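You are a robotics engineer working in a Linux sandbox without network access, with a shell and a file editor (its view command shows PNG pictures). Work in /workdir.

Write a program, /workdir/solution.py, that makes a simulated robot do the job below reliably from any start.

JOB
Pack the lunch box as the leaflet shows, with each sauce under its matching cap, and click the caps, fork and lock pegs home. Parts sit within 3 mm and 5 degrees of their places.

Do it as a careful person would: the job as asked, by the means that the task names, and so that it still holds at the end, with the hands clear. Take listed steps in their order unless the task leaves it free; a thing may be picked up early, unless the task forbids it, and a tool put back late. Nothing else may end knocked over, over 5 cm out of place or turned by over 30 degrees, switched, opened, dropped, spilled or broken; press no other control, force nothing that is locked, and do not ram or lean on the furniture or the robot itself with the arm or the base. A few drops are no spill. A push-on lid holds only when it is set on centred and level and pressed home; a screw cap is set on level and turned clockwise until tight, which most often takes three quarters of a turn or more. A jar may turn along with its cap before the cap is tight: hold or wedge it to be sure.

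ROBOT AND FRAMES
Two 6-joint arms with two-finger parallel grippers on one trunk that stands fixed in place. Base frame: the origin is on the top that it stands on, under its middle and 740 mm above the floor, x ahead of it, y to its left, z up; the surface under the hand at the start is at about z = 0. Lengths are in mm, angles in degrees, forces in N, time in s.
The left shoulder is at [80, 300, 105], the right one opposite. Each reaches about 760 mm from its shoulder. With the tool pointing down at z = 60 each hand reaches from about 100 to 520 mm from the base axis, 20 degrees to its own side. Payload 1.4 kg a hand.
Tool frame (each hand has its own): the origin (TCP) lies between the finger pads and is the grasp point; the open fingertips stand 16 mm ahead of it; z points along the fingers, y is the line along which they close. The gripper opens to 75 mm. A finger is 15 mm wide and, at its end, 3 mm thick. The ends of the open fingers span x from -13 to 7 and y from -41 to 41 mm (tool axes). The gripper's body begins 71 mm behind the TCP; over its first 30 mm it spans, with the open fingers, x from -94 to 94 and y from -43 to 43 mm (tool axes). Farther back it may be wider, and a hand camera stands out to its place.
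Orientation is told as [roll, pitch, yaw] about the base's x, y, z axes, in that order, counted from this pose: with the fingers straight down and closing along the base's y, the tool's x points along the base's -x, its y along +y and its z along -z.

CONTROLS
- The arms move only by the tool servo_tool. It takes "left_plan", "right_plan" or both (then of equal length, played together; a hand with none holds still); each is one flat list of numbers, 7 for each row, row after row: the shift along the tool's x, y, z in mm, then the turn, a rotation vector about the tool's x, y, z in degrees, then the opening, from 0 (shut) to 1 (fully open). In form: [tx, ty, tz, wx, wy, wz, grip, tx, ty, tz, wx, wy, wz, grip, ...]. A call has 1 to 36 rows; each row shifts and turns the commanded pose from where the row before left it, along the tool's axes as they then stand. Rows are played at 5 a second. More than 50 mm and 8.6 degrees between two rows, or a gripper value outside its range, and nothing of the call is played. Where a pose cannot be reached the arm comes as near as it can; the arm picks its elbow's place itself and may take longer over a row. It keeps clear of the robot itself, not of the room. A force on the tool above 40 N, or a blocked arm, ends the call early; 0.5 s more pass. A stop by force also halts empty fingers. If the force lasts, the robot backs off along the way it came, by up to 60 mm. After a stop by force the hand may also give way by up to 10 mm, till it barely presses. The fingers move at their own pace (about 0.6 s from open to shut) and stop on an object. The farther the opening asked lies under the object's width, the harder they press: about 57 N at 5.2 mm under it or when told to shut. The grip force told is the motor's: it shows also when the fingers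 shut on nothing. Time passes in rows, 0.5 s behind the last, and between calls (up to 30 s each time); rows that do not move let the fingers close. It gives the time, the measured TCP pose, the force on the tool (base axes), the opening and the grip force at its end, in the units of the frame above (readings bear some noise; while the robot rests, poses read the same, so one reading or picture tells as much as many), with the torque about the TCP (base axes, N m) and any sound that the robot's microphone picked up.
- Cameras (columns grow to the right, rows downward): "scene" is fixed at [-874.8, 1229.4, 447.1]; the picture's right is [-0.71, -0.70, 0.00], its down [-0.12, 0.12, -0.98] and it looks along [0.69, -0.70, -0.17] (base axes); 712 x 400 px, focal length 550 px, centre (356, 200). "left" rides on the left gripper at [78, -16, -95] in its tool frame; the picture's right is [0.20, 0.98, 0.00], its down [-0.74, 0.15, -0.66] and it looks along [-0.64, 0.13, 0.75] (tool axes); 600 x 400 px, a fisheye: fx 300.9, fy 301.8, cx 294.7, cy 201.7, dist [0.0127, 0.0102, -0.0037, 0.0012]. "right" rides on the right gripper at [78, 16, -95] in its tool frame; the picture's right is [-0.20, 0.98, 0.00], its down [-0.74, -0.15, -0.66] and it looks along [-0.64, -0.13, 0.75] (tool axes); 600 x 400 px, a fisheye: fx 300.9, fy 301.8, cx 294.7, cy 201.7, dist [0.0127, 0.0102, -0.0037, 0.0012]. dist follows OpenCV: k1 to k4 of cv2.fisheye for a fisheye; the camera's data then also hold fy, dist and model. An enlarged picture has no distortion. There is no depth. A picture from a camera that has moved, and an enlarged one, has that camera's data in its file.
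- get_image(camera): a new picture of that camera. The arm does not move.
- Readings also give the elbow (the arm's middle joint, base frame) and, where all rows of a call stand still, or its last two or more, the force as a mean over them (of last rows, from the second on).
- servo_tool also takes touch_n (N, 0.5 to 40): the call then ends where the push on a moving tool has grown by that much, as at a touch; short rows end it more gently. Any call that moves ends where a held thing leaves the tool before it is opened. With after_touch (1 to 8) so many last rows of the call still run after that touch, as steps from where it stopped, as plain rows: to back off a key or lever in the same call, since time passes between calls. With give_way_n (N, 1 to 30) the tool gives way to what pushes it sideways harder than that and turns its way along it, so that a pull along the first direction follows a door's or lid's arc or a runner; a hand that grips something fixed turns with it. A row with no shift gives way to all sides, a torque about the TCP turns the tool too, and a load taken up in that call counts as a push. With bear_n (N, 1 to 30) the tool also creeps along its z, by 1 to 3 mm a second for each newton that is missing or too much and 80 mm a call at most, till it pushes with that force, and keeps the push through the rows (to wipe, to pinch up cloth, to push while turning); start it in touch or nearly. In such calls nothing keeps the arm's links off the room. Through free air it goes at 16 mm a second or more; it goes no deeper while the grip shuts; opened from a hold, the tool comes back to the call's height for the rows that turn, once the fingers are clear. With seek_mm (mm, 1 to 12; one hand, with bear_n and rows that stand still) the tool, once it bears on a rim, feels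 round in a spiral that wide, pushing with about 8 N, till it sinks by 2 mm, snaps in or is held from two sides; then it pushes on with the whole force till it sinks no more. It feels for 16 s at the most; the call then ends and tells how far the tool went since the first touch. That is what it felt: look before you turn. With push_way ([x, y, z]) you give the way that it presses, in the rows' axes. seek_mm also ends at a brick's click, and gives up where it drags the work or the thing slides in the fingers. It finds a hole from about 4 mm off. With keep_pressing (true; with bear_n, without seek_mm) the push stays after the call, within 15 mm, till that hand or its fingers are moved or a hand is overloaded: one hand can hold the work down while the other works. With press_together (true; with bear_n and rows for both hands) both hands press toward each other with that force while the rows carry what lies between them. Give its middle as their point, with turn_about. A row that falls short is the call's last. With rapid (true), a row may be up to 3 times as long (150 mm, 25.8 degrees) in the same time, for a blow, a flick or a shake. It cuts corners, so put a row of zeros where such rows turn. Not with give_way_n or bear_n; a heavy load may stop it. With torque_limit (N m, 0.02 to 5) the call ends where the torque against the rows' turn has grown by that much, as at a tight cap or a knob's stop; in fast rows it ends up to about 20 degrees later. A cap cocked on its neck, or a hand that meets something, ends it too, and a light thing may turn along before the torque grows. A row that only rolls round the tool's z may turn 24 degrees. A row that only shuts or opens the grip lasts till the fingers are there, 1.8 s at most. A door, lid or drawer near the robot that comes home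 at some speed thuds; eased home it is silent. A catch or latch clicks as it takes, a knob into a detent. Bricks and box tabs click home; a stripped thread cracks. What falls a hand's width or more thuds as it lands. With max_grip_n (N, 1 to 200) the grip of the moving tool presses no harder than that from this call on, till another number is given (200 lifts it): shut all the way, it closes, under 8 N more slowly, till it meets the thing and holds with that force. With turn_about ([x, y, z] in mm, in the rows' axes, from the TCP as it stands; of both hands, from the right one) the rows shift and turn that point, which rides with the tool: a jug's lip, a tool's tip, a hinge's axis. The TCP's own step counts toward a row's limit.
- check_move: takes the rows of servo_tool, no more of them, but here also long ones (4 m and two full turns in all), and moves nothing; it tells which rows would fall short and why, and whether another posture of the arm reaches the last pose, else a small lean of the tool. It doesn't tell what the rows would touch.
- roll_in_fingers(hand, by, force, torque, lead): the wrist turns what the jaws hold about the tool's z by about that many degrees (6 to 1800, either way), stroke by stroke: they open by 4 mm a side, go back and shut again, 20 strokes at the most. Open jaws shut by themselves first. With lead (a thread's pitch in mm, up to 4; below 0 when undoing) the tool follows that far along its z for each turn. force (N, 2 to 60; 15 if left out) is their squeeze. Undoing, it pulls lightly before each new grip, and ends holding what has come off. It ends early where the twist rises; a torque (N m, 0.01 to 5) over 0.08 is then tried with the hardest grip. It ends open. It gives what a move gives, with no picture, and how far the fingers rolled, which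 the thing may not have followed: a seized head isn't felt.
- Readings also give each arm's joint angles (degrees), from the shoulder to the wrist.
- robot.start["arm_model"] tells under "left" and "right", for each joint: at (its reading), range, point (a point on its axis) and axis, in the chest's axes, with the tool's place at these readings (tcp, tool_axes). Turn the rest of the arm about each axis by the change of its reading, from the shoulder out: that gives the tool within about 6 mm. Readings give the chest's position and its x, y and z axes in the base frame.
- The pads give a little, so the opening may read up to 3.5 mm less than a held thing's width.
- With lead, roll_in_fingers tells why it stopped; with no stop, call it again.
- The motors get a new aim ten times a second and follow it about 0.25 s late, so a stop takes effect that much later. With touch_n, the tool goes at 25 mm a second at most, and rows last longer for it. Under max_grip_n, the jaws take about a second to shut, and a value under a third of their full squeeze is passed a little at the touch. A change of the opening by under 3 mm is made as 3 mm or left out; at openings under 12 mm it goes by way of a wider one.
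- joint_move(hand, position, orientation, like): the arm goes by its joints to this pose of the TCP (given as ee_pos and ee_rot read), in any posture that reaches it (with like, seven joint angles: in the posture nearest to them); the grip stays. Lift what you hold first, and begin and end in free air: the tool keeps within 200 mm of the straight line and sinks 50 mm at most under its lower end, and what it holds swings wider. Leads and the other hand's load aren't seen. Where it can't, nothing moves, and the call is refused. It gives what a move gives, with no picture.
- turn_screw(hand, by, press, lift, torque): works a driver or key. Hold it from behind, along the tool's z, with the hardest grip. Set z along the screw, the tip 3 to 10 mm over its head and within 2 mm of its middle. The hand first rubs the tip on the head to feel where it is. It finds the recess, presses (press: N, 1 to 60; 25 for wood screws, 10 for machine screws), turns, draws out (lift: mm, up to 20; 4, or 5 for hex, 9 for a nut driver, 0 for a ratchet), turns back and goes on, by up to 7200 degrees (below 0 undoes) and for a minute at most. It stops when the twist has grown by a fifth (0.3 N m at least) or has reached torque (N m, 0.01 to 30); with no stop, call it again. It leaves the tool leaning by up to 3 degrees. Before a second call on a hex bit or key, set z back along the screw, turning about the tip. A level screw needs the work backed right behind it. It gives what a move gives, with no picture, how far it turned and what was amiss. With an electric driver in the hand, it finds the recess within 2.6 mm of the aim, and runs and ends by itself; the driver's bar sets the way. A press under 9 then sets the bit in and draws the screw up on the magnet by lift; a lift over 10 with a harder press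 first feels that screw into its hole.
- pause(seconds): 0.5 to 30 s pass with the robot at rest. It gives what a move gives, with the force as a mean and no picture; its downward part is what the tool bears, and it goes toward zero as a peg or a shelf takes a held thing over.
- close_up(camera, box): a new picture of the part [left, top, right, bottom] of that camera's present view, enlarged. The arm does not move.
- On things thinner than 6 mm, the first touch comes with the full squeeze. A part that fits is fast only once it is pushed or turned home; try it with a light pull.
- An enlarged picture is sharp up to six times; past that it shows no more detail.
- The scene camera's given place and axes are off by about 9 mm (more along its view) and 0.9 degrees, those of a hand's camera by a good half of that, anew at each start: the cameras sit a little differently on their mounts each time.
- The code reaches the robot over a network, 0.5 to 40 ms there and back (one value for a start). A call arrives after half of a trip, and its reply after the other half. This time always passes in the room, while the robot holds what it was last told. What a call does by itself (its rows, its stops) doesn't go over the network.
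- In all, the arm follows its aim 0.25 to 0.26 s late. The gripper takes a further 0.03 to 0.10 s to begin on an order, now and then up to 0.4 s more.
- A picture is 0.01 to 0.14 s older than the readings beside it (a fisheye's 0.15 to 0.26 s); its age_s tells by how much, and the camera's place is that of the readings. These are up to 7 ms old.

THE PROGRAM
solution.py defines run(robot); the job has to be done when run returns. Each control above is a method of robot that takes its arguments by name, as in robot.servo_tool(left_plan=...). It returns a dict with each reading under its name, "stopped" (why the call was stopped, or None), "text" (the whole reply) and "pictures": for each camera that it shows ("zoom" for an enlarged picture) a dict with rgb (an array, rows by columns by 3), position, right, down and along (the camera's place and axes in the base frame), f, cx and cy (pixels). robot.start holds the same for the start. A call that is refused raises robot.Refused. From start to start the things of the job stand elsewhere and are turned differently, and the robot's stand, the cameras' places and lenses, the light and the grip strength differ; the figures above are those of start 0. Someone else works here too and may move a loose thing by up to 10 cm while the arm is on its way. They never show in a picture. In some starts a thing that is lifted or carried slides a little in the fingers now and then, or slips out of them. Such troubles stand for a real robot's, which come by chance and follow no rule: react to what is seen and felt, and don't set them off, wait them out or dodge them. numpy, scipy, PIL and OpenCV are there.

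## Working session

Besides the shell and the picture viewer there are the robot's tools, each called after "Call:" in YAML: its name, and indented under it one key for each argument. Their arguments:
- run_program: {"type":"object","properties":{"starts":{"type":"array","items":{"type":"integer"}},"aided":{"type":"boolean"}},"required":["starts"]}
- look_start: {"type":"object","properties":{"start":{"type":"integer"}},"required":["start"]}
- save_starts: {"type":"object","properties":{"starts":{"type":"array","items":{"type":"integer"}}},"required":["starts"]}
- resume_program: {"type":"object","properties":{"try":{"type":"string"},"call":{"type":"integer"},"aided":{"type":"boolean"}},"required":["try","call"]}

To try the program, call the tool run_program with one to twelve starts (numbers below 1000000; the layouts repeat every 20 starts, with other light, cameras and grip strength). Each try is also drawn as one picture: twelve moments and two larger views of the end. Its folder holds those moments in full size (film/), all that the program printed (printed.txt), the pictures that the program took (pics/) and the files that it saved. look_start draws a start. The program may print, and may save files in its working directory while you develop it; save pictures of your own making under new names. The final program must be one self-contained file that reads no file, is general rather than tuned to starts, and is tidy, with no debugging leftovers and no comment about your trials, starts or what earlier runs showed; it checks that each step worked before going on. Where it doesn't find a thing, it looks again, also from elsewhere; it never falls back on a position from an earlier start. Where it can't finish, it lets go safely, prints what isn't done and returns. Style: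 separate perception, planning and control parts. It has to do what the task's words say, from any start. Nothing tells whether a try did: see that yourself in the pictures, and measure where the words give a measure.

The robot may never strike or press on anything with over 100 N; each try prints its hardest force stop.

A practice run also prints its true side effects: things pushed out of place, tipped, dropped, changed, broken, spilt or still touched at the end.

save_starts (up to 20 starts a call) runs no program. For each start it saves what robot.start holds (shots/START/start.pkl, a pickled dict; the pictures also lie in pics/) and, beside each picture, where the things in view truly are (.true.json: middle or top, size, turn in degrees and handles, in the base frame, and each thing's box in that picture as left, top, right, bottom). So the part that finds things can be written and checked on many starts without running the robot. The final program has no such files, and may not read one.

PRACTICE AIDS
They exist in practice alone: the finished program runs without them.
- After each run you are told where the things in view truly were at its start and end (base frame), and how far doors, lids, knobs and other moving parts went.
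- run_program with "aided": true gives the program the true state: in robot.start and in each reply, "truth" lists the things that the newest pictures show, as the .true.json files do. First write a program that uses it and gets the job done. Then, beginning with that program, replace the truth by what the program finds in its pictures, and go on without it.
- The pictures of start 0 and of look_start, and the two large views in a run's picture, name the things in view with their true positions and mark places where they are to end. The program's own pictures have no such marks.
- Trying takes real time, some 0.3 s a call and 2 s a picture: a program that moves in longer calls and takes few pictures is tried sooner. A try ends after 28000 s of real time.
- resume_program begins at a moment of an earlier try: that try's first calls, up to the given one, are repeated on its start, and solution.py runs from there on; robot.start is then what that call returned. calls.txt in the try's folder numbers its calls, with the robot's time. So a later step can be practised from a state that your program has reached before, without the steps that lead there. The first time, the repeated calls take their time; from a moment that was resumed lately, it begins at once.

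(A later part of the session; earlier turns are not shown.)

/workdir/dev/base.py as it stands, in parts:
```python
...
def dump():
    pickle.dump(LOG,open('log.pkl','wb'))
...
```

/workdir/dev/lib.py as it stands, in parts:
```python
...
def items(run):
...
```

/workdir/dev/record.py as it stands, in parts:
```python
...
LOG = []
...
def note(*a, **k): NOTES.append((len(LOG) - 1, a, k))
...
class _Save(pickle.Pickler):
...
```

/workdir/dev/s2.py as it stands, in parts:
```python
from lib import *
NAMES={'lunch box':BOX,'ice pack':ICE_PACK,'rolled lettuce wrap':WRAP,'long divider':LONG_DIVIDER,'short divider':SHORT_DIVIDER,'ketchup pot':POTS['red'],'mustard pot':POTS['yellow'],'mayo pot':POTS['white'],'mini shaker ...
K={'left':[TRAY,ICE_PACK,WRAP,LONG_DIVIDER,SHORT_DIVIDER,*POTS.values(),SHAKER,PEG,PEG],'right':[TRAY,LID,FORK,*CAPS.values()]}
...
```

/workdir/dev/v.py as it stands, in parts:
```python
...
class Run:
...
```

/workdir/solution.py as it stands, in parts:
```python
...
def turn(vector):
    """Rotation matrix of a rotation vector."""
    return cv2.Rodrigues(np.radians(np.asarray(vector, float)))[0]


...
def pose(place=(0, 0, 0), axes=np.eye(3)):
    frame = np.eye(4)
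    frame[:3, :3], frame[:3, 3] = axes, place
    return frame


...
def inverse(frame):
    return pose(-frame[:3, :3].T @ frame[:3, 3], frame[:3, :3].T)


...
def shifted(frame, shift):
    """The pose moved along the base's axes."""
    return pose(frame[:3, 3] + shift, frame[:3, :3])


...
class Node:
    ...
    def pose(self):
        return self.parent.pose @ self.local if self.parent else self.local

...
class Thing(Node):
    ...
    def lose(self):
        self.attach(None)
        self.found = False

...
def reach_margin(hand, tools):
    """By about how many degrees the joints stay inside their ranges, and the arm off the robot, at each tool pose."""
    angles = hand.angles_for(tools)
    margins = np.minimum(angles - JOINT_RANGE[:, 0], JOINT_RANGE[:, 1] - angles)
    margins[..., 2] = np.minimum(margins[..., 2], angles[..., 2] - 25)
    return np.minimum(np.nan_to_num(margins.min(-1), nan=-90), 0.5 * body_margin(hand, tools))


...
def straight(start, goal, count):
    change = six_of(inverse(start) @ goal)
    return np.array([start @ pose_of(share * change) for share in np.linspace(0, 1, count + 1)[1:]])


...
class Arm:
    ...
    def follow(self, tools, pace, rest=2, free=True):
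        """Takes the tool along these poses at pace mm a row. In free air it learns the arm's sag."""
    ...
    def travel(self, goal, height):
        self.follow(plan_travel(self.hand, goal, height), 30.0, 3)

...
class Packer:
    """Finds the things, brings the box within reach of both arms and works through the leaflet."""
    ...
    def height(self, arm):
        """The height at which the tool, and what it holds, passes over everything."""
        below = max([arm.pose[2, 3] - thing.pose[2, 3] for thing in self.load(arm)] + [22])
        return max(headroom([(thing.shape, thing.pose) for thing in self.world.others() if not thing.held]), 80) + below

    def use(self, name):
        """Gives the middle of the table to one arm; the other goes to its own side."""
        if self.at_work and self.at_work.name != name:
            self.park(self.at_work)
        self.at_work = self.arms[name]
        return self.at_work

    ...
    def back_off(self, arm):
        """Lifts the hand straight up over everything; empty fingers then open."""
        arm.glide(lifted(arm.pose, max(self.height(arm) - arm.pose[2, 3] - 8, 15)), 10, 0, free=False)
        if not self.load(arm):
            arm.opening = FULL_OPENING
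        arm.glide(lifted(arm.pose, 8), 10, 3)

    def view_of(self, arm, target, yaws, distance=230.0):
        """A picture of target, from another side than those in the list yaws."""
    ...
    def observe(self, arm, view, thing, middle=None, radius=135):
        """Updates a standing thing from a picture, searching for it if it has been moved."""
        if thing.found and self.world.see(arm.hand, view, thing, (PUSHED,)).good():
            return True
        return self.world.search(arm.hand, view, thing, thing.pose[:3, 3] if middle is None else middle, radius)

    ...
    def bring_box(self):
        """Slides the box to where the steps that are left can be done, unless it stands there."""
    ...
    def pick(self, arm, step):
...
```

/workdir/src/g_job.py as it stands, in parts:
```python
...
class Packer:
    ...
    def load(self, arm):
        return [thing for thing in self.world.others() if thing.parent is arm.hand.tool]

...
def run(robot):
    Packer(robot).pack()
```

View /workdir/runs/023_start2/film.png

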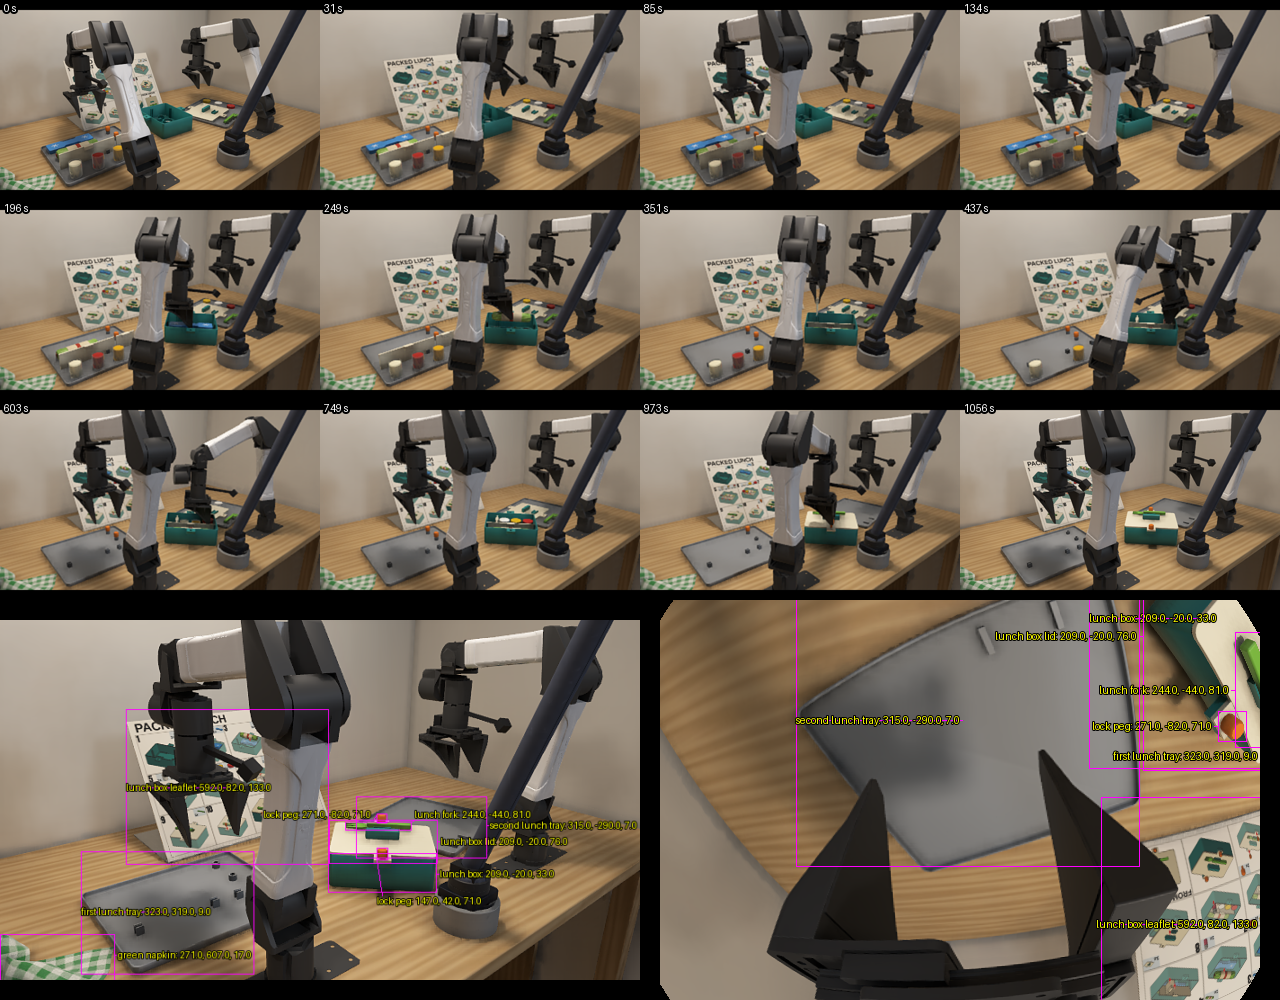

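```bash
cd /workdir && head -30 runs/023_start2/printed.txt | cut -c1-160; echo; head -24 runs/023_start5/printed.txt | cut -c1-160; cat dev/tr.py dev/v.py dev/z0.py
```

```text
missing [] box [334.3 7.0] -4
[0@40] drag right -> [209.9 -19.9] 44
ice pack 0.98/263 yaw -89 lean 1 w 29.7 F 21.3
  down@95 [-1.0 0.6 1.4 0.3 -0.1 -0.1] F [0.6, -0.3, 5.2] 
  set@100 0.67/226 [0.6 -1.2 0.6] 
[1@100] wrap 0.84/349 yaw 91 lean 6 w 31.5 F 2.3
  down@128 [0.1 0.8 0.6 0.0 0.1 0.1] F [0.2, 0.1, 1.6] 
  set@133 0.91/381 [1.1 0.6 0.6] 
[2@133] long divider 0.80/472 yaw 91 lean 18 w 11.5 F 26.5
  down@162 [-0.9 0.1 0.6 -0.0 0.1 0.2] F [0.6, 0.8, 1.7] 
  set@167 0.96/486 [0.8 0.4 0.4] 
[3@167] short divider 0.87/299 yaw -89 lean 12 w 11.2 F 26.1
  down@201 [-0.1 1.1 0.8 -0.1 -0.0 -0.2] F [-0.4, 0.2, 2.8] 
  set@206 0.88/243 [0.4 -0.1 0.9] 
[4@206] ketchup pot 0.89/108 yaw 75 lean 17 w 35.0 F 14.4
  down@242 [0.0 -0.2 1.1 -0.4 0.2 -0.1] F [0.5, 0.1, -0.7] 
  set@247 0.96/117 [0.6 -0.5 0.2] 
[5@247] mustard pot 0.81/108 yaw 15 lean 4 w 35.0 F 16.2
  down@274 [-0.3 -0.1 1.1 0.2 0.1 0.0] F [0.8, 1.1, 2.8] 
  set@279 0.81/109 [1.2 -0.6 0.3] 
[6@279] mayo pot 0.62/94 yaw 76 lean 19 w 35.0 F 15.5
  down@316 [-0.8 -0.0 0.6 -0.2 0.4 0.0] F [-0.2, 0.7, -0.5] 
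  set@321 0.83/104 [0.6 -1.2 0.1] 
[7@321] red cap 0.94/122 yaw -45 lean 1 w 39.9 F 16.7
  down@343 [0.5 -0.5 -0.4 0.1 0.1 0.2] F [0.5, -0.5, 4.0] 
  set@348 0.88/80 [1.0 -0.6 0.1] 
  press@356 8 z 68.3 F [0.2, 0.9, 9.3] 
  press@357 14 z 67.1 F [-0.6, 0.7, 13.4] ['heard: snap']
  set@360 1.00/71 [2.8 -4.7 2.9] CLICK
[8@360] yellow cap 0.95/125 yaw -120 lean 1 w 40.2 F 15.8

missing [] box [320.9 -4.9] -89
[0@38] drag left -> [209.8 -22.9] 166
ice pack 0.96/269 yaw -87 lean 1 w 29.6 F 21.7
  down@90 [-1.7 1.6 4.2 0.5 0.5 0.0] F [0.3, 0.3, 3.4] 
Trying again: the ice pack does not go in
  down@108 [1.1 0.4 0.3 0.3 -0.0 -0.1] F [0.6, -1.4, 2.9] 
  set@113 0.72/249 [0.8 -0.5 0.4] 
[1@113] wrap 0.79/320 yaw -87 lean 0 w 31.7 F 2.6
  down@139 [0.2 0.5 1.6 0.2 0.0 -0.1] F [0.9, -0.9, 2.3] 
  set@144 0.87/356 [0.5 0.1 0.4] 
[2@144] long divider 0.89/489 yaw 93 lean 12 w 11.2 F 32.2
  down@174 [-0.9 0.1 0.1 0.4 0.6 -0.0] F [-0.3, 0.9, 1.5] 
  set@179 0.93/512 [0.3 0.0 0.6] 
[3@179] short divider 0.79/253 yaw -88 lean 13 w 11.2 F 31.9
  down@210 [0.4 0.7 1.1 0.1 0.0 -0.1] F [-0.4, 0.4, 4.8] 
  set@215 0.88/165 [0.5 -0.8 1.1] 
[4@215] ketchup pot 0.93/112 yaw 45 lean 18 w 35.1 F 15.1
  down@247 [-0.3 0.4 0.9 -0.0 -0.1 -0.1] F [0.0, -0.2, 0.8] 
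  set@252 0.96/125 [0.7 0.1 0.3] 
[5@252] mustard pot 0.81/95 yaw 30 lean 20 w 35.1 F 14.5
  down@285 [0.1 0.9 0.0 0.0 0.1 -0.2] F [-0.1, -0.3, 2.5] 
  set@290 0.92/100 [1.1 0.1 0.9] 
[6@290] mayo pot 0.60/92 yaw 0 lean 18 w 35.1 F 15.2
  down@318 [0.5 0.2 0.2 0.0 -0.2 -0.1] F [-0.1, 0.4, 4.9] 
"""tr.py run name lo hi: truth of a thing relative to the box, with force, for each call"""
from v import *
R=Run(sys.argv[1]);name=sys.argv[2];lo,hi=map(int,sys.argv[3:5]);S={i:k for i,a,k in R.N if a[0]=='send'}
for i,(n,k,r) in enumerate(R.L):
    if lo<=i<=hi and n=='servo_tool':
        h='left' if 'left_plan' in k else 'right';tr=r.get('truth',[])
        b=[t for t in tr if t['name']=='lunch box'];p=[t for t in tr if name in t['name']]
        ex=[l for l in r['text'].split('\n') if not l.startswith(('left_','right_','time_s','chest','left joints','right joints'))]
        print(i,len(k[h+'_plan'])//7,r[h+'_ee_pos'],r[h+'_ee_rot'],'w',r[h+'_width'],'F',r[h+'_force'],[(t['centre'],t['yaw'],t['tilt']) for t in b+p],ex or '')
"""v.py run [list | idx... | name substring]: overlays of logged sightings"""
import os,sys
sys.path.insert(0,'/workdir/dev')
from lib import *
KINDS={k.name:k for k in [TRAY,BOX,ICE_PACK,WRAP,LONG_DIVIDER,SHORT_DIVIDER,*POTS.values(),*CAPS.values(),SHAKER,LID,FORK,PEG]}
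class Run:
    def __init__(s,name):
        s.dir=glob.glob(f'/workdir/runs/{name}*')[0] if '_' not in name else f'/workdir/runs/{name}'
        s.L,s.N=pickle.load(open(s.dir+'/log.pkl','rb'))
        fs=[f for f in sorted(glob.glob(s.dir+'/pics/*.png'),key=lambda f:int(os.path.basename(f).split('_')[0])) if not os.path.basename(f).startswith('000')]
        ids=[i for i,(n,k,r) in enumerate(s.L) if n in('get_image','close_up')]
        s.files=dict(zip(ids,fs[len(fs)-len(ids):]));s.ok=len(ids)==len(fs)
        s.S={}
        for i,a,k in s.N:
            if a[0]=='sight': s.S.setdefault(i,[]).append((a[1],k))
    def view(s,i,gains=None):
        p=dict(list(s.L[i][2]['pictures'].values())[0]);p['rgb']=np.array(Image.open(s.files[i]).convert('RGB'))
        if gains is None: gains=s.S[i][0][1]['gains'] if i in s.S else (1,1,1)
        return View(p,gains)
    def others(s,k): return [(hand_shape(round(max(o,0)*5)/5),T) for o,T in k['hands']]+[(KINDS[n].shape,T) for n,T in k['others']]
    def draw(s,i,scale=1,only=None):
        v=s.view(i);sets=[];best={}
        for n,k in s.S.get(i,[]):
            if only and only not in n: continue
            if n not in best or k['support']>=best[n]['support'] or k['found']: best[n]=k
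        for n,k in best.items():
            c=Contour(v,KINDS[n].shape,k['frame']@pose_of(k['change']),s.others(k))
            if not len(c.points): continue
            o,wt=c.borders(v,3);ok=((abs(o)<2.5*np.hypot(.3,.12*c.scale)[:,None])&(wt>.15)).any(1)
            sets+=[(c.pixels[~ok],(255,0,255)),(c.pixels[ok],(255,255,0))]
        im=overlay(v,sets,scale);cv2.putText(im,str(i),(5,22),0,.7,(255,0,255),2);return im
if __name__=='__main__':
    R=Run(sys.argv[1]);a=sys.argv[2:]
    if not a:
        print(R.ok)
        for i in R.files: print(i,os.path.basename(R.files[i]),' '.join(f"{n}:{k['support']:.2f}" for n,k in R.S.get(i,[]))[:170])
    else:
        sc=1;cols=3
        for x in list(a):
            if x.startswith('s='): sc=float(x[2:]);a.remove(x)
            if x.startswith('c='): cols=int(x[2:]);a.remove(x)
        sheet([R.draw(int(i),sc) for i in a],min(cols,len(a)))
"""z0.py run name idx...: re-match the first sighting with the current sources; zoomed overlays"""
from v import *
def rematch(R,i,name,wide=None):
    n,k=[e for e in R.S[i] if name in e[0]][0];v=R.view(i);K=KINDS[n];sh=k['held'] and K.in_hand or K.shape
    m=match(v,sh,k['frame'],k['prior']+(np.diag(wide)**2 if wide is not None else 0),R.others(k));return v,sh,k,m
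if __name__=='__main__':
    R=Run(sys.argv[1]);name=sys.argv[2];ims=[];sc=3;h=70;cols=4;pic=1
    for x in sys.argv[3:]:
        if x.startswith('s='): sc=int(x[2:]);continue
        if x.startswith('h='): h=int(x[2:]);continue
        if x.startswith('c='): cols=int(x[2:]);continue
        if x.startswith('r='): R=Run(x[2:]);continue
        if x.startswith('n='): name=x[2:];continue
        i=int(x);v,sh,k,m=rematch(R,i,name);T=k['frame']@pose_of(m.change)
        print(i,name,f"{k['support']:.2f} -> {m.support:.2f} len {m.length:.0f}",m.change.round(1))
        c=(v.pixels(carry(T,(0,0,.6*sh.height)))*sc).astype(int)+2*h*sc
        im=np.pad(show(v,sh,T,R.others(k),sc),((2*h*sc,)*2,(2*h*sc,)*2,(0,0)))[c[1]-h*sc:c[1]+h*sc,c[0]-h*sc:c[0]+h*sc].copy()
        cv2.putText(im,f"{i} {m.support:.2f}",(5,22),0,.7,(255,0,255),2);ims.append(im)
    sheet(ims,min(cols,len(ims)))
```

```bash
cd /workdir/dev && export OMP_NUM_THREADS=1 && cat > tt.py <<'E'
"""tt.py run lo hi names...: truth of things whenever it changes"""
from v import *
R=Run(sys.argv[1]);lo,hi=map(int,sys.argv[2:4]);names=sys.argv[4:];last=None
for i,(n,k,r) in enumerate(R.L):
    if lo<=i<=hi:
        p=[(t['name'][-7:],[int(x) for x in t['centre']],int(t['yaw']),t.get('tilt')) for t in r.get('truth',[]) if any(x in t['name'] for x in names)]
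        if p!=last or r.get('heard') or r.get('stopped'): print(i,n[:5],r.get('time_s'),p,r.get('heard') or '',(r.get('stopped') or '')[:60])
        last=p
E
python3 tt.py 023_start2 588 635 peg lid | cut -c1-200; echo; python3 tt.py 023_start5 576 640 peg lid | cut -c1-200
```

```text
588 get_i None [('box lid', [209, -19, 76], 45, 0), ('ock peg', [416, 225, 19], -89, 0), ('ock peg', [146, 43, 88], -59, 1)]  
589 servo 976.4 [('box lid', [209, -19, 76], 45, 0), ('ock peg', [416, 225, 19], -89, 0), ('ock peg', [147, 42, 84], -59, 1)]  
590 servo 977.5 [('box lid', [209, -19, 76], 45, 0), ('ock peg', [416, 225, 19], -89, 0), ('ock peg', [147, 43, 79], -59, 1)]  
591 servo 978.6 [('box lid', [209, -19, 76], 45, 0), ('ock peg', [416, 225, 19], -89, 0), ('ock peg', [147, 43, 77], -59, 1)]  
592 servo 981.0 [('box lid', [208, -19, 76], 45, 0), ('ock peg', [416, 225, 19], -89, 0), ('ock peg', [147, 43, 76], -59, 1)]  
593 servo 983.3 [('box lid', [208, -19, 76], 45, 0), ('ock peg', [416, 225, 19], -89, 0), ('ock peg', [147, 43, 75], -59, 0)]  
594 servo 985.6 [('box lid', [208, -19, 76], 45, 0), ('ock peg', [416, 225, 19], -89, 0), ('ock peg', [147, 43, 71], -59, 1)] snap 
596 servo 987.9 [('box lid', [209, -20, 76], 45, 0), ('ock peg', [416, 225, 19], -89, 0), ('ock peg', [147, 42, 71], -59, 1)]  
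608 servo 1006.2 [('box lid', [209, -20, 76], 45, 0), ('ock peg', [416, 225, 19], -89, 1), ('ock peg', [147, 42, 71], -59, 1)]  
609 servo 1007.9 [('box lid', [209, -20, 76], 45, 0), ('ock peg', [416, 225, 40], -89, 1), ('ock peg', [147, 42, 71], -59, 1)]  
610 servo 1015.7 [('box lid', [209, -20, 76], 45, 0), ('ock peg', [315, -41, 121], 171, 1), ('ock peg', [147, 42, 71], -59, 1)]  
611 servo 1018.0 [('box lid', [209, -20, 76], 45, 0), ('ock peg', [272, -82, 121], 152, 1), ('ock peg', [147, 42, 71], -59, 1)]  
613 servo 1020.0 [('box lid', [209, -20, 76], 45, 0), ('ock peg', [270, -82, 109], 152, 1), ('ock peg', [147, 42, 71], -59, 1)]  
614 servo 1020.9 [('box lid', [209, -20, 76], 45, 0), ('ock peg', [269, -82, 110], 151, 1), ('ock peg', [147, 42, 71], -59, 1)]  
615 servo 1022.0 [('box lid', [209, -20, 76], 45, 0), ('ock peg', [270, -84, 117], 151, 0), ('ock peg', [147, 42, 71], -59, 1)]  
616 servo 1023.0 [('box lid', [209, -20, 76], 45, 0), ('ock peg', [271, -82, 111], 152, 1), ('ock peg', [147, 42, 71], -59, 1)]  
617 servo 1023.9 [('box lid', [209, -20, 76], 45, 0), ('ock peg', [271, -81, 115], 152, 1), ('ock peg', [147, 42, 71], -59, 1)]  
618 servo 1025.8 [('box lid', [209, -20, 76], 45, 0), ('ock peg', [271, -82, 104], 152, 1), ('ock peg', [147, 42, 71], -59, 1)]  
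619 servo 1027.6 [('box lid', [209, -20, 76], 45, 0), ('ock peg', [272, -83, 97], 151, 0), ('ock peg', [147, 42, 71], -59, 1)]  
620 servo 1029.3 [('box lid', [209, -20, 76], 45, 0), ('ock peg', [271, -82, 89], 151, 0), ('ock peg', [147, 42, 71], -59, 1)]  
623 servo 1031.6 [('box lid', [209, -20, 76], 45, 0), ('ock peg', [271, -82, 83], 151, 1), ('ock peg', [147, 42, 71], -59, 1)]  
624 servo 1032.7 [('box lid', [209, -20, 76], 45, 0), ('ock peg', [271, -82, 80], 151, 0), ('ock peg', [147, 42, 71], -59, 1)]  
625 servo 1034.0 [('box lid', [209, -20, 76], 45, 0), ('ock peg', [271, -82, 78], 151, 0), ('ock peg', [147, 42, 71], -59, 1)]  
626 servo 1036.4 [('box lid', [209, -20, 76], 45, 0), ('ock peg', [271, -82, 77], 151, 0), ('ock peg', [147, 42, 71], -59, 1)]  
627 servo 1038.7 [('box lid', [209, -20, 76], 45, 0), ('ock peg', [271, -82, 75], 151, 0), ('ock peg', [147, 42, 71], -59, 1)]  
628 servo 1041.0 [('box lid', [209, -20, 76], 45, 0), ('ock peg', [271, -82, 71], 151, 1), ('ock peg', [147, 42, 71], -59, 1)] snap 

576 get_i None [('box lid', [208, -15, 76], 166, 0), ('ock peg', [429, 238, 19], -86, 0), ('ock peg', [186, -99, 90], -161, 1)]  
577 servo 976.9 [('box lid', [208, -14, 76], 166, 0), ('ock peg', [429, 238, 19], -86, 0), ('ock peg', [186, -99, 83], -161, 1)]  
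578 servo 978.0 [('box lid', [208, -14, 76], 166, 0), ('ock peg', [429, 238, 19], -86, 0), ('ock peg', [187, -99, 78], -161, 0)]  
580 servo 981.4 [('box lid', [208, -14, 76], 166, 0), ('ock peg', [429, 238, 19], -86, 0), ('ock peg', [187, -99, 76], -160, 1)]  
581 servo 983.7 [('box lid', [208, -14, 76], 166, 0), ('ock peg', [429, 238, 19], -86, 0), ('ock peg', [187, -99, 73], -160, 1)]  
582 servo 986.0 [('box lid', [208, -14, 76], 166, 0), ('ock peg', [429, 238, 19], -86, 0), ('ock peg', [187, -99, 73], -160, 2)]  
583 servo 988.4 [('box lid', [208, -14, 75], 166, 0), ('ock peg', [429, 238, 19], -86, 0), ('ock peg', [187, -99, 73], -160, 2)]  
584 servo 990.7 [('box lid', [208, -14, 75], 166, 0), ('ock peg', [429, 238, 19], -86, 0), ('ock peg', [187, -98, 73], -160, 3)]  
585 servo 992.0 [('box lid', [208, -14, 76], 166, 0), ('ock peg', [429, 238, 19], -86, 0), ('ock peg', [187, -98, 73], -160, 3)]  
599 servo 1008.1 [('box lid', [208, -14, 76], 166, 0), ('ock peg', [429, 238, 19], -86, 0), ('ock peg', [187, -98, 73], -160, 7)]  
600 servo 1010.4 [('box lid', [208, -13, 76], 166, 0), ('ock peg', [429, 238, 19], -86, 0), ('ock peg', [186, -97, 72], -160, 8)] snap 
612 servo 1028.3 [('box lid', [208, -13, 76], 166, 0), ('ock peg', [430, 238, 42], -86, 1), ('ock peg', [186, -97, 72], -160, 8)]  
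613 servo 1036.0 [('box lid', [208, -13, 76], 166, 0), ('ock peg', [239, 76, 124], -73, 0), ('ock peg', [186, -97, 72], -160, 8)]  
614 servo 1037.5 [('box lid', [208, -13, 76], 166, 0), ('ock peg', [229, 72, 123], -72, 1), ('ock peg', [186, -97, 72], -160, 8)]  
616 servo 1039.5 [('box lid', [208, -13, 76], 166, 0), ('ock peg', [227, 71, 115], -72, 1), ('ock peg', [186, -97, 72], -160, 8)]  
617 servo 1040.4 [('box lid', [208, -13, 76], 166, 0), ('ock peg', [228, 72, 115], -71, 2), ('ock peg', [186, -97, 72], -160, 8)]  
618 servo 1041.5 [('box lid', [208, -13, 76], 166, 0), ('ock peg', [229, 72, 107], -71, 2), ('ock peg', [186, -97, 72], -160, 8)]  
619 servo 1042.7 [('box lid', [208, -13, 76], 166, 0), ('ock peg', [229, 73, 99], -71, 2), ('ock peg', [186, -97, 72], -160, 8)]  
620 servo 1043.8 [('box lid', [208, -13, 76], 166, 0), ('ock peg', [230, 72, 90], -71, 2), ('ock peg', [186, -97, 72], -160, 8)]  
623 servo 1045.9 [('box lid', [208, -13, 76], 166, 0), ('ock peg', [228, 72, 89], -72, 1), ('ock peg', [186, -97, 72], -160, 8)]  
624 servo 1046.8 [('box lid', [208, -13, 76], 166, 0), ('ock peg', [227, 72, 90], -71, 1), ('ock peg', [186, -97, 72], -160, 8)]  
625 servo 1047.7 [('box lid', [208, -13, 76], 166, 0), ('ock peg', [228, 71, 90], -71, 1), ('ock peg', [186, -97, 72], -160, 8)]  
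628 servo 1050.0 [('box lid', [208, -13, 76], 166, 0), ('ock peg', [229, 71, 84], -71, 2), ('ock peg', [186, -97, 72], -160, 8)]  
629 servo 1051.1 [('box lid', [208, -13, 76], 166, 0), ('ock peg', [229, 72, 79], -71, 2), ('ock peg', [186, -98, 72], -160, 8)]  
630 servo 1052.2 [('box lid', [208, -13, 76], 166, 0), ('ock peg', [229, 72, 77], -71, 2), ('ock peg', [186, -97, 72], -160, 8)]  
631 servo 1054.5 [('box lid', [208, -13, 76], 166, 0), ('ock peg', [229, 72, 76], -71, 2), ('ock peg', [186, -98, 72], -160, 8)]  
632 servo 1056.8 [('box lid', [208, -13, 76], 166, 0), ('ock peg', [230, 72, 75], -71, 2), ('ock peg', [186, -98, 72], -160, 8)]  
633 servo 1059.1 [('box lid', [208, -13, 76], 166, 0), ('ock peg', [230, 72, 72], -71, 2), ('ock peg', [186, -97, 72], -160, 8)] snap 
634 servo 1060.3 [('box lid', [208, -13, 76], 166, 0), ('ock peg', [230, 72, 73], -71, 2), ('ock peg', [186, -98, 72], -160, 8)]  
```

```bash
cd /workdir/dev && export OMP_NUM_THREADS=1 && python3 tt.py 023_start3 60 85 ice | cut -c1-200; python3 v.py 023_start4 | head -24
```

```text
60 servo 167.0 [('ce pack', [372, 279, 12], -89, 0)]  
75 servo 193.9 [('ce pack', [372, 279, 13], -89, 0)]  
76 servo 195.6 [('ce pack', [372, 280, 34], -89, 0)]  
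77 servo 203.1 [('ce pack', [270, -40, 21], -137, 7)]  stopped in row 32 (left hand): the held thing left the tool;
True
3 004_left.png 
5 006_left.png 
7 008_left.png 
10 012_right.png 
12 014_right.png 
14 016_right.png 
16 019_left.png lunch box:0.98 lunch box:0.16 lunch box:0.33 lunch box:0.51 lunch box:0.14
18 022_left.png lunch box:0.99 lunch box:0.99
21 026_left.png lunch box:0.95 lunch box:0.96
25 032_right.png lunch box:0.97 lunch box:0.96
27 035_right.png lunch box:0.98 lunch box:0.98
30 039_right.png lunch box:0.91 lunch box:0.90
33 043_right.png tray:0.74 tray:0.44 tray:0.46 tray:0.79 tray:0.46 lid:0.94 lid:0.74 lid:0.74 lid:0.95 lid:0.15 fork:0.93 fork:0.92 fork:0.44 fork:0.53 fork:0.77 red cap:0.91 yellow cap:0
35 046_right.png tray:0.91 lid:0.98 fork:0.00 red cap:0.89 yellow cap:0.95 white cap:0.93
38 050_left.png tray:0.70 tray:0.53 tray:0.70 tray:0.34 tray:0.42 long divider:0.78 long divider:0.78 long divider:0.45 long divider:0.78 long divider:0.45 ice pack:0.73 ice pack:0.73 ic
40 053_left.png tray:0.81 tray:0.63 tray:0.57 tray:0.51 tray:0.44 long divider:0.84 ice pack:1.00 wrap:0.89 short divider:0.71 short divider:0.34 short divider:0.55 short divider:0.40 sh
42 056_left.png tray:0.72 long divider:0.74 ice pack:1.00 wrap:0.93 short divider:0.66 short divider:0.22 short divider:0.24 short divider:0.31 short divider:0.26 ketchup pot:0.92 mustar
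44 059_left.png tray:0.86 long divider:0.76 ice pack:0.94 wrap:0.90 short divider:0.71 short divider:0.36 short divider:0.41 short divider:0.36 short divider:0.38 ketchup pot:0.92 mustar
46 062_left.png tray:0.89 long divider:0.77 ice pack:0.91 wrap:0.94 short divider:0.71 short divider:0.25 short divider:0.30 short divider:0.31 short divider:0.35 ketchup pot:0.00 mustar
48 065_left.png tray:0.77 long divider:0.76 ice pack:0.89 wrap:0.81 short divider:0.71 short divider:0.44 short divider:0.48 short divider:0.71 short divider:0.36 ketchup pot:0.00 mustar
50 068_left.png tray:0.84 long divider:0.77 ice pack:0.95 wrap:0.93 short divider:0.35 short divider:0.34 short divider:0.30 short divider:0.36 short divider:0.38 ketchup pot:0.00 mustar
52 071_left.png lunch box:0.98 lunch box:0.98
54 073_left.png lunch box:0.94 lunch box:0.94
```

```bash
cd /workdir/dev && export OMP_NUM_THREADS=1 && cat > sc.py <<'E'
"""sc.py run...: last true pose of each part in the box's frame (dx dy dz yaw tilt)"""
import sys,glob,pickle,numpy as np
SEAT={'ice pack':(0,42,12,0),'wrap':(0,42,36,0),'long div':(0,5,30,0),'short div':(53,-34.5,30,90),'pot':(None,-36,26,None),'cap':(None,-36,46,None),'shaker':(75,-36,29,None),'lid':(0,0,76,0),'fork':(7.7,-42,81,0),'peg':(0,None,71,None)}
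def w(a,p): return (a+p/2)%p-p/2
def score(d):
    L,N=pickle.load(open(d+'/log.pkl','rb'));last={};box=None
    for i,(n,k,r) in enumerate(L):
        tr=r.get('truth') or []
        box=([t for t in tr if t['name']=='lunch box'] or [box])[0]
        if not box: continue
        a=np.radians(box['yaw']);Rm=np.array([[np.cos(a),np.sin(a)],[-np.sin(a),np.cos(a)]])
        for t in tr:
            key=[s for s in SEAT if s in t['name']]
            if not key: continue
            p=np.r_[Rm@(np.array(t['centre'][:2])-box['centre'][:2]),t['centre'][2]];key=key[-1];nm=t['name']
            if key=='peg':
                if abs(p[0])>30 or abs(p[1])>110: continue
                nm+='+' if p[1]>0 else '-'
            x,y,z,yaw=SEAT[key]
            if x is None: x=min((-68,-22,24),key=lambda v:abs(v-p[0]))
            if y is None: y=88*np.sign(p[1])
            last[nm]=(p-(x,y,z),0 if yaw is None else w(t['yaw']-box['yaw']-yaw,360 if key in('lid','fork') else 180),t.get('tilt'),x)
    out=[]
    for nm,(e,yaw,tilt,x) in last.items():
        bad=np.linalg.norm(e)>2.9 or abs(yaw)>4 or (tilt or 0)>4
        s=nm.replace('lunch ','').replace('rolled lettuce ','').replace(' pot cap','C').replace(' pot','').replace(' divider','').replace('mini ','').replace('lock ','').replace('box ','').replace(' pack','')
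        out.append(f"{'!!' if bad else ''}{s}({e[0]:.0f},{e[1]:.0f},{e[2]:.0f}|{yaw:.0f},{tilt})")
    return ' '.join(out).replace('-0,','0,').replace('-0|','0|')
if __name__=='__main__':
    for a in sys.argv[1:]:
        for d in sorted(glob.glob(f'/workdir/runs/{a}*')): print(d.split('/')[-1],score(d))
E
python3 sc.py 023 022; python3 tt.py 023_start2 336 442 cap | cut -c1-200 | head -60
```

```text
023_start2 ice(-1,0,0|0,0) wrap(0,2,0|0,0) long(0,1,0|0,0) short(0,1,0|0,0) ketchup(1,0,0|0,0) mustard(0,0,0|0,0) mayo(1,0,0|0,0) lid(0,0,0|0,0) redC(1,0,0|0,0) yellowC(0,0,0|0,0) whiteC(1,0,0|0,0) fork(0,0,0|0,0) shaker(-1,0,0|0,0) peg+(0,0,0|0,1) peg-(0,0,0|0,1)
023_start3 !!ice(-19,-42,9|43,7) !!wrap(-51,-360,-15|-89,0) !!long(9,-309,1|-89,0) !!short(-47,-134,0|1,0) !!ketchup(40,-262,1|0,0) !!mustard(38,-192,0|0,0) !!mayo(42,-332,1|0,0) !!lid(-39,285,-56|99,0) !!redC(21,473,-36|0,0) !!yellowC(-68,452,-36|0,0) !!whiteC(-1,463,-36|0,0) !!fork(76,337,-64|99,0) !!shaker(-12,-122,0|0,0)
023_start4 ice(1,0,0|0,0) wrap(0,1,0|0,0) long(2,1,0|0,0) !!short(179,-129,0|76,0) !!ketchup(348,-107,0|0,0) !!mustard(280,-90,0|0,0) !!mayo(416,-124,1|0,0) !!shaker(161,-71,0|0,0) !!lid(-233,-88,-56|177,0) !!redC(-307,16,-36|0,0) !!yellowC(-313,-120,-36|0,0) !!whiteC(-310,-52,-36|0,0) !!fork(-226,78,-64|177,0)
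023_start5 ice(0,-1,0|0,0) wrap(0,0,0|0,0) long(0,0,0|0,0) short(0,-1,0|0,0) ketchup(0,0,0|0,0) mustard(0,0,0|0,0) mayo(0,0,0|0,0) shaker(-1,0,0|0,0) lid(0,-1,0|0,0) redC(1,1,0|0,0) yellowC(0,0,0|0,0) whiteC(0,0,1|0,0) fork(0,0,0|0,0) !!peg+(1,-1,1|0,8) peg-(-1,-1,2|0,2)
022_start1 ice(0,0,0|0,0) wrap(0,-1,0|0,0) long(1,0,0|0,0) short(0,1,0|0,0) ketchup(0,0,0|0,0) mustard(1,0,0|0,0) mayo(1,0,0|0,0) shaker(0,0,0|0,0) lid(-1,1,0|0,0) redC(0,0,1|0,0) yellowC(1,0,0|0,0) whiteC(1,0,0|0,0) fork(0,1,0|0,0)
336 servo 597.7 [('pot cap', [187, -93, 81], 14, 1), ('pot cap', [433, -371, 10], -76, 0), ('pot cap', [367, -387, 10], -76, 0)]  
337 servo 598.8 [('pot cap', [185, -93, 73], 14, 1), ('pot cap', [433, -371, 10], -76, 0), ('pot cap', [367, -387, 10], -76, 0)]  
338 servo 600.0 [('pot cap', [187, -93, 66], 13, 1), ('pot cap', [433, -371, 10], -76, 0), ('pot cap', [367, -387, 10], -76, 0)]  
339 servo 601.1 [('pot cap', [187, -94, 60], 13, 1), ('pot cap', [433, -371, 10], -76, 0), ('pot cap', [367, -387, 10], -76, 0)]  
342 servo 603.4 [('pot cap', [187, -93, 53], 13, 1), ('pot cap', [433, -371, 10], -76, 0), ('pot cap', [367, -387, 10], -76, 0)]  
343 servo 604.5 [('pot cap', [186, -93, 47], 14, 1), ('pot cap', [433, -371, 10], -76, 0), ('pot cap', [367, -387, 10], -76, 0)]  
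345 servo 606.6 [('pot cap', [186, -93, 47], 13, 0), ('pot cap', [433, -371, 10], -76, 0), ('pot cap', [367, -387, 10], -76, 0)]  
356 servo 619.3 [('pot cap', [187, -93, 47], 13, 0), ('pot cap', [433, -371, 10], -76, 0), ('pot cap', [367, -387, 10], -76, 0)]  
357 servo 621.7 [('pot cap', [187, -93, 46], 13, 0), ('pot cap', [433, -371, 10], -76, 0), ('pot cap', [367, -387, 10], -76, 0)] snap 
369 servo 643.6 [('pot cap', [187, -93, 46], 13, 0), ('pot cap', [432, -371, 10], -76, 0), ('pot cap', [367, -387, 10], -76, 0)]  
370 servo 645.3 [('pot cap', [187, -93, 46], 13, 0), ('pot cap', [433, -372, 33], -76, 0), ('pot cap', [367, -387, 10], -76, 0)]  
371 servo 653.1 [('pot cap', [187, -93, 46], 13, 0), ('pot cap', [259, -77, 88], 65, 1), ('pot cap', [367, -387, 10], -76, 0)]  
372 servo 655.4 [('pot cap', [187, -93, 46], 13, 0), ('pot cap', [219, -57, 86], 88, 1), ('pot cap', [367, -387, 10], -76, 0)]  
374 servo 657.5 [('pot cap', [187, -93, 46], 13, 0), ('pot cap', [219, -59, 81], 89, 1), ('pot cap', [367, -387, 10], -76, 0)]  
376 servo 659.3 [('pot cap', [187, -93, 46], 13, 0), ('pot cap', [220, -61, 81], 89, 1), ('pot cap', [367, -387, 10], -76, 0)]  
377 servo 660.5 [('pot cap', [187, -93, 46], 13, 0), ('pot cap', [220, -62, 74], 89, 1), ('pot cap', [367, -387, 10], -76, 0)]  
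378 servo 661.6 [('pot cap', [187, -93, 46], 13, 0), ('pot cap', [219, -60, 67], 89, 1), ('pot cap', [367, -387, 10], -76, 0)]  
379 servo 662.7 [('pot cap', [187, -93, 46], 13, 0), ('pot cap', [220, -59, 59], 89, 1), ('pot cap', [367, -387, 10], -76, 0)]  
380 servo 663.7 [('pot cap', [187, -93, 46], 13, 0), ('pot cap', [220, -59, 58], 89, 1), ('pot cap', [367, -387, 10], -76, 0)]  
382 servo 665.1 [('pot cap', [187, -93, 46], 13, 0), ('pot cap', [220, -60, 52], 89, 1), ('pot cap', [367, -387, 10], -76, 0)]  
383 servo 666.2 [('pot cap', [187, -93, 46], 13, 0), ('pot cap', [220, -60, 47], 89, 1), ('pot cap', [367, -387, 10], -76, 0)]  
385 servo 668.3 [('pot cap', [187, -93, 46], 13, 0), ('pot cap', [220, -60, 47], 89, 0), ('pot cap', [367, -387, 10], -76, 0)]  
395 servo 679.5 [('pot cap', [187, -93, 46], 13, 0), ('pot cap', [219, -60, 47], 89, 0), ('pot cap', [367, -387, 10], -76, 0)]  
396 servo 681.9 [('pot cap', [187, -93, 46], 13, 0), ('pot cap', [219, -60, 47], 89, 1), ('pot cap', [367, -387, 10], -76, 0)]  
397 servo 684.2 [('pot cap', [187, -93, 46], 13, 0), ('pot cap', [219, -60, 46], 89, 0), ('pot cap', [367, -387, 10], -76, 0)] snap 
398 servo 686.0 [('pot cap', [187, -93, 46], 13, 0), ('pot cap', [220, -60, 46], 89, 0), ('pot cap', [367, -387, 10], -76, 0)]  
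412 servo 704.8 [('pot cap', [187, -93, 46], 13, 0), ('pot cap', [220, -60, 46], 89, 0), ('pot cap', [366, -388, 10], -77, 0)]  
413 servo 706.5 [('pot cap', [187, -93, 46], 13, 0), ('pot cap', [220, -60, 46], 89, 0), ('pot cap', [368, -388, 34], -77, 0)]  
414 servo 712.1 [('pot cap', [187, -93, 46], 13, 0), ('pot cap', [220, -60, 46], 89, 0), ('pot cap', [251, -26, 86], -1, 0)]  
416 servo 713.5 [('pot cap', [187, -93, 46], 13, 0), ('pot cap', [220, -60, 46], 89, 0), ('pot cap', [251, -28, 80], -1, 0)]  
417 servo 715.3 [('pot cap', [187, -93, 46], 13, 0), ('pot cap', [220, -60, 46], 89, 0), ('pot cap', [251, -28, 73], -1, 0)]  
418 servo 716.4 [('pot cap', [187, -93, 46], 13, 0), ('pot cap', [220, -60, 46], 89, 0), ('pot cap', [251, -29, 66], -1, 0)]  
419 servo 717.5 [('pot cap', [187, -93, 46], 13, 0), ('pot cap', [220, -60, 46], 89, 0), ('pot cap', [252, -29, 59], -1, 0)]  
422 servo 719.9 [('pot cap', [187, -93, 46], 13, 0), ('pot cap', [220, -60, 46], 89, 0), ('pot cap', [252, -28, 50], -1, 0)]  
423 servo 721.0 [('pot cap', [187, -93, 46], 13, 0), ('pot cap', [220, -60, 46], 89, 0), ('pot cap', [252, -28, 47], -1, 0)]  
436 servo 737.0 [('pot cap', [187, -93, 46], 13, 0), ('pot cap', [220, -60, 46], 89, 0), ('pot cap', [252, -28, 47], -1, 2)]  
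437 servo 739.3 [('pot cap', [187, -93, 46], 13, 0), ('pot cap', [220, -60, 46], 89, 0), ('pot cap', [252, -28, 46], -1, 0)] snap 
```

```bash
cd /workdir/dev && export OMP_NUM_THREADS=1 && cat lib.py | head -60; python3 z0.py 023_start4 "short div" 40 42 44 46 48 n="long div" 42 h=75 s=3 c=3
```

```text
import sys,pickle,json,time,glob
for _f in sorted(glob.glob('/workdir/src/[a-z]_*.py')):
    exec(compile(open(_f).read(),_f,'exec'))
from PIL import Image
from scipy.optimize import least_squares
np.set_printoptions(precision=2,suppress=True,linewidth=200)
def overlay(view,sets,scale=1):
    im=cv2.resize(view.rgb.clip(0,255).astype(np.uint8),None,fx=scale,fy=scale,interpolation=cv2.INTER_CUBIC)
    for px,col in sets:
        for u,v in px:
            if abs(u)<5000 and abs(v)<5000: cv2.circle(im,(int(((u+.5)*scale-.5)*16),int(((v+.5)*scale-.5)*16)),14,col,-1,cv2.LINE_AA,4)
    return im
def sheet(ims,cols,out='/workdir/pics/m.png',scale=1):
    h=max(i.shape[0] for i in ims);w=max(i.shape[1] for i in ims)
    W=np.zeros((h*((len(ims)+cols-1)//cols),w*cols,3),np.uint8)
    for k,i in enumerate(ims): W[h*(k//cols):h*(k//cols)+i.shape[0],w*(k%cols):w*(k%cols)+i.shape[1]]=i
    if scale!=1: W=cv2.resize(W,None,fx=scale,fy=scale,interpolation=cv2.INTER_AREA)
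    Image.fromarray(W).save(out)
def show(view,solids,T,others=(),scale=1):
    c=Contour(view,solids,T,others)
    if not len(c.points): return overlay(view,[],scale)
    o,w=c.borders(view,3);ok=((abs(o)<2.5*np.hypot(.3,.12*c.scale)[:,None])&(w>.15)).any(1)
    return overlay(view,[(c.pixels[~ok],(255,0,255)),(c.pixels[ok],(255,255,0))],scale)
def shape_rates(view,c,S,S2,T):
    """pixel shift of contour c when solids S become S2 (same corner order)"""
    out=np.zeros(len(c.points));S=S.looks;S2=S2.looks
    for i,(a,b) in enumerate(zip(S,S2)):
        m=c.owners==i
        if not m.any() or np.allclose(a.corners,b.corners): continue
        if not hasattr(c,'loc'): c.loc={}
        if i not in c.loc:
            A,B=a.corners[a.edges[:,0]],a.corners[a.edges[:,1]];P=c.points[m][:,None]
            t=(((P-A)*(B-A)).sum(2)/((B-A)**2).sum(1)).clip(0,1)
            e=np.linalg.norm(A+t[...,None]*(B-A)-P,axis=2).argmin(1);c.loc[i]=(a.edges[e],t[np.arange(len(e)),e][:,None])
        e,t=c.loc[i]
        Q=b.corners[e[:,0]]*(1-t)+b.corners[e[:,1]]*t
        out[m]=((view.pixels(carry(T,Q))-c.pixels[m])*c.normals[m]).sum(1)
    return out
def bundle(V,model,d,free,reaches=(6,4,3,3),sig={},verbose=True):
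    """V: dicts with view, id (shared pose), T via poses[id] @ v.get('L'); prior (T0, cov); others(v)"""
    d=dict(d);d0=dict(d);nf=len(free);groups={}
    for v in V: groups.setdefault(v.get('id',id(v)),[]).append(v)
    for reach in reaches:
        blocks=[];cache={}
        for g in groups.values():
            R=[];Y=[];W=[]
            for v in g:
                key=v.get('key',0)
                if key not in cache: cache[key]=(model(d,v),[model({**d,k:d[k]+.05},v) for k in free])
                S,S2=cache[key];T=v['T'];w=v['view'];c=Contour(w,S,T,v.get('others',()))
                if len(c.points)<5: continue
                o,wt=c.borders(w,reach);k=(wt*np.exp(-.5*(o/reach*1.5)**2)).argmax(1);n=np.arange(len(k))
                J=slopes(lambda x:(w.pixels(carry(T@pose_of(x),c.points))*c.normals).sum(1),6)
                Js=np.array([shape_rates(w,c,S,s,T)/.05 for s in S2]).reshape(nf,len(n)).T
                R.append(np.c_[J,Js]);Y.append(o[n,k]);W.append(ramp(wt[n,k],.1,.5))
            if not R: continue
            T0,cov=g[0].get('prior',(g[0]['T'],np.eye(6)*100))
            blocks.append([np.concatenate(R),np.concatenate(Y),np.concatenate(W),np.linalg.inv(cov),six_of(inverse(g[0]['T'])@T0),g,np.zeros(6)])
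        x=np.zeros(nf);pw=np.array([1/sig.get(k,3.)**2 for k in free])
        for _ in range(8):
40 short div 0.71 -> 0.77 len 283 [-0.6 -0.  -0.6  0.1 -0.2 -2.6]
42 short div 0.66 -> 0.68 len 249 [ 0.8 -0.6 -0.5 -0.4 -0.2 -2.3]
44 short div 0.71 -> 0.79 len 303 [ 0.2 -1.1 -0.2  0.3 -0.1 -2.2]
46 short div 0.71 -> 0.76 len 192 [-0.3  0.  -0.4  0.1  0.3 -2.1]
48 short div 0.71 -> 0.74 len 276 [-1.3 -0.7  0.1 -0.   0.2  3.4]
42 long div 0.74 -> 0.74 len 442 [-0.3 -0.2  1.4 -0.   0.2  0.1]
```

View /workdir/pics/m.png

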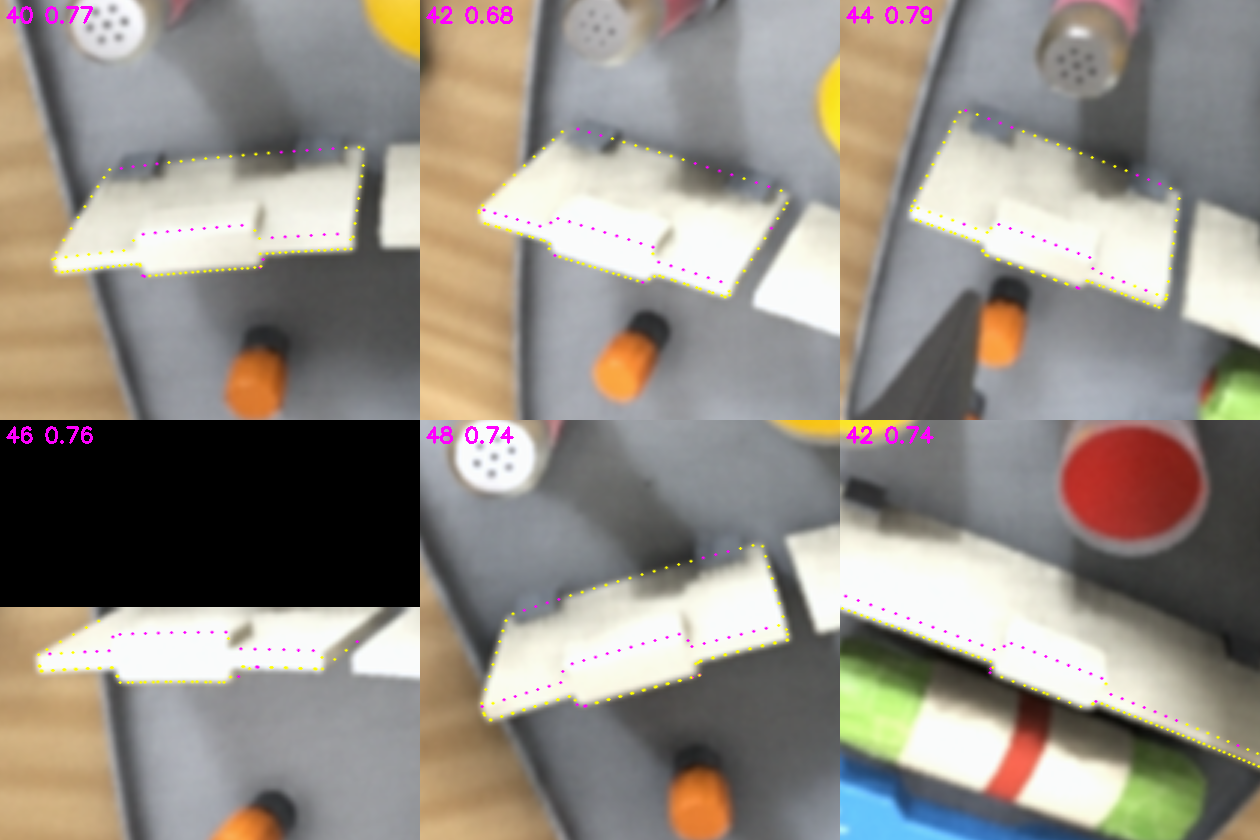

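```bash
cd /workdir && cat > build.sh <<'E'
#!/bin/bash
# build.sh [final] | build.sh [settings file] [post file]
cd /workdir
cat src/[a-z]_*.py > solution.py
if [ "$1" != final ]; then [ -n "$1" ] && cat "$1" >> solution.py; cat dev/record.py >> solution.py; [ -n "$2" ] && cat "$2" >> solution.py; fi
python3 -m py_compile solution.py && wc -l solution.py
E
cat > dev/x_drop.py <<'E'

# ---- experiment: let each part fall on the way and look at it ----
def _truth(robot, name):
    key = {'wrap': 'wrap', 'lid': 'lid', 'fork': 'fork', 'shaker': 'shaker', 'lock peg': 'peg'}.get(name, name.replace(' cap', ' pot cap'))
    return [t for t in LOG[-1][2].get('truth', []) if key in t['name']]
def _work(self):
    self.bring_box()
    dice = np.random.default_rng(SEED)
    for k in ORDER:
        step = self.steps[k]; part = step.part
        try:
            arm = self.use(step.hand)
            self.pick(arm, step)
            x, y = SPOTS[k]
            goal = arm.pose.copy(); goal[:3, 3] = (x, y, self.height(arm))
            cand = [pose(goal[:3, 3], turn((0, 0, a)) @ goal[:3, :3]) for a in range(-90, 91, 15)]
            goal = max(cand, key=lambda t: min(reach_margin(arm.hand, t), 10) + dice.random())
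            arm.travel(goal, self.height(arm))
            back = shifted(arm.pose, (-25, 20 * arm.hand.side, 0))
            arm.opening = step.width + 10
            arm.follow(straight(arm.pose, back, 4), 25, 2)
            there = part.pose[:3, 3] * (1, 1, 0); part.lose()
            yaws = []
            for j in range(3):
                view = self.view_of(arm, there + (0, 0, 20), yaws, (250, 220, 170)[j])
                tr = _truth(None, part.name)
                if tr: there = min((np.array(t['centre']) for t in tr), key=lambda c: np.linalg.norm(c[:2] - there[:2]) - 50 * (abs(c[2] - 19) > 3)) * (1, 1, 0)
                cam = inverse(arm.hand.camera.pose)
                self.observe(arm, view, self.box)
                note('shot', part.name, hand=arm.name, camera=arm.hand.camera.pose, gains=arm.hand.gains, truth=tr)
                _Save(open(f'shot{len(LOG) - 1}.pkl', 'wb')).dump(self)
            print(part.name, len(LOG) - 1, [(t['centre'], t['yaw'], t['tilt']) for t in tr])
        except (Trouble, Stuck) as e:
            print(part.name, 'trouble', e); part.lose(); self.back_off(self.at_work)
Packer.work = _work
E
cat > dev/r.py <<'E'
VERBOSE=0
RESUME='/workdir/runs/023_start2/ck0.pkl'
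SEED=1
ORDER=[13,14,10,4,5,6,3,2,1,0,7,8,9,12]
SPOTS={13:(360,110),14:(215,30),10:(400,40),4:(330,170),5:(200,-20),6:(170,170),3:(250,230),2:(330,20),1:(250,290),0:(230,30),7:(200,-50),8:(330,-120),9:(170,-170),12:(380,-80)}
E
./build.sh dev/r.py dev/x_drop.py
```

```text
1877 solution.py
```

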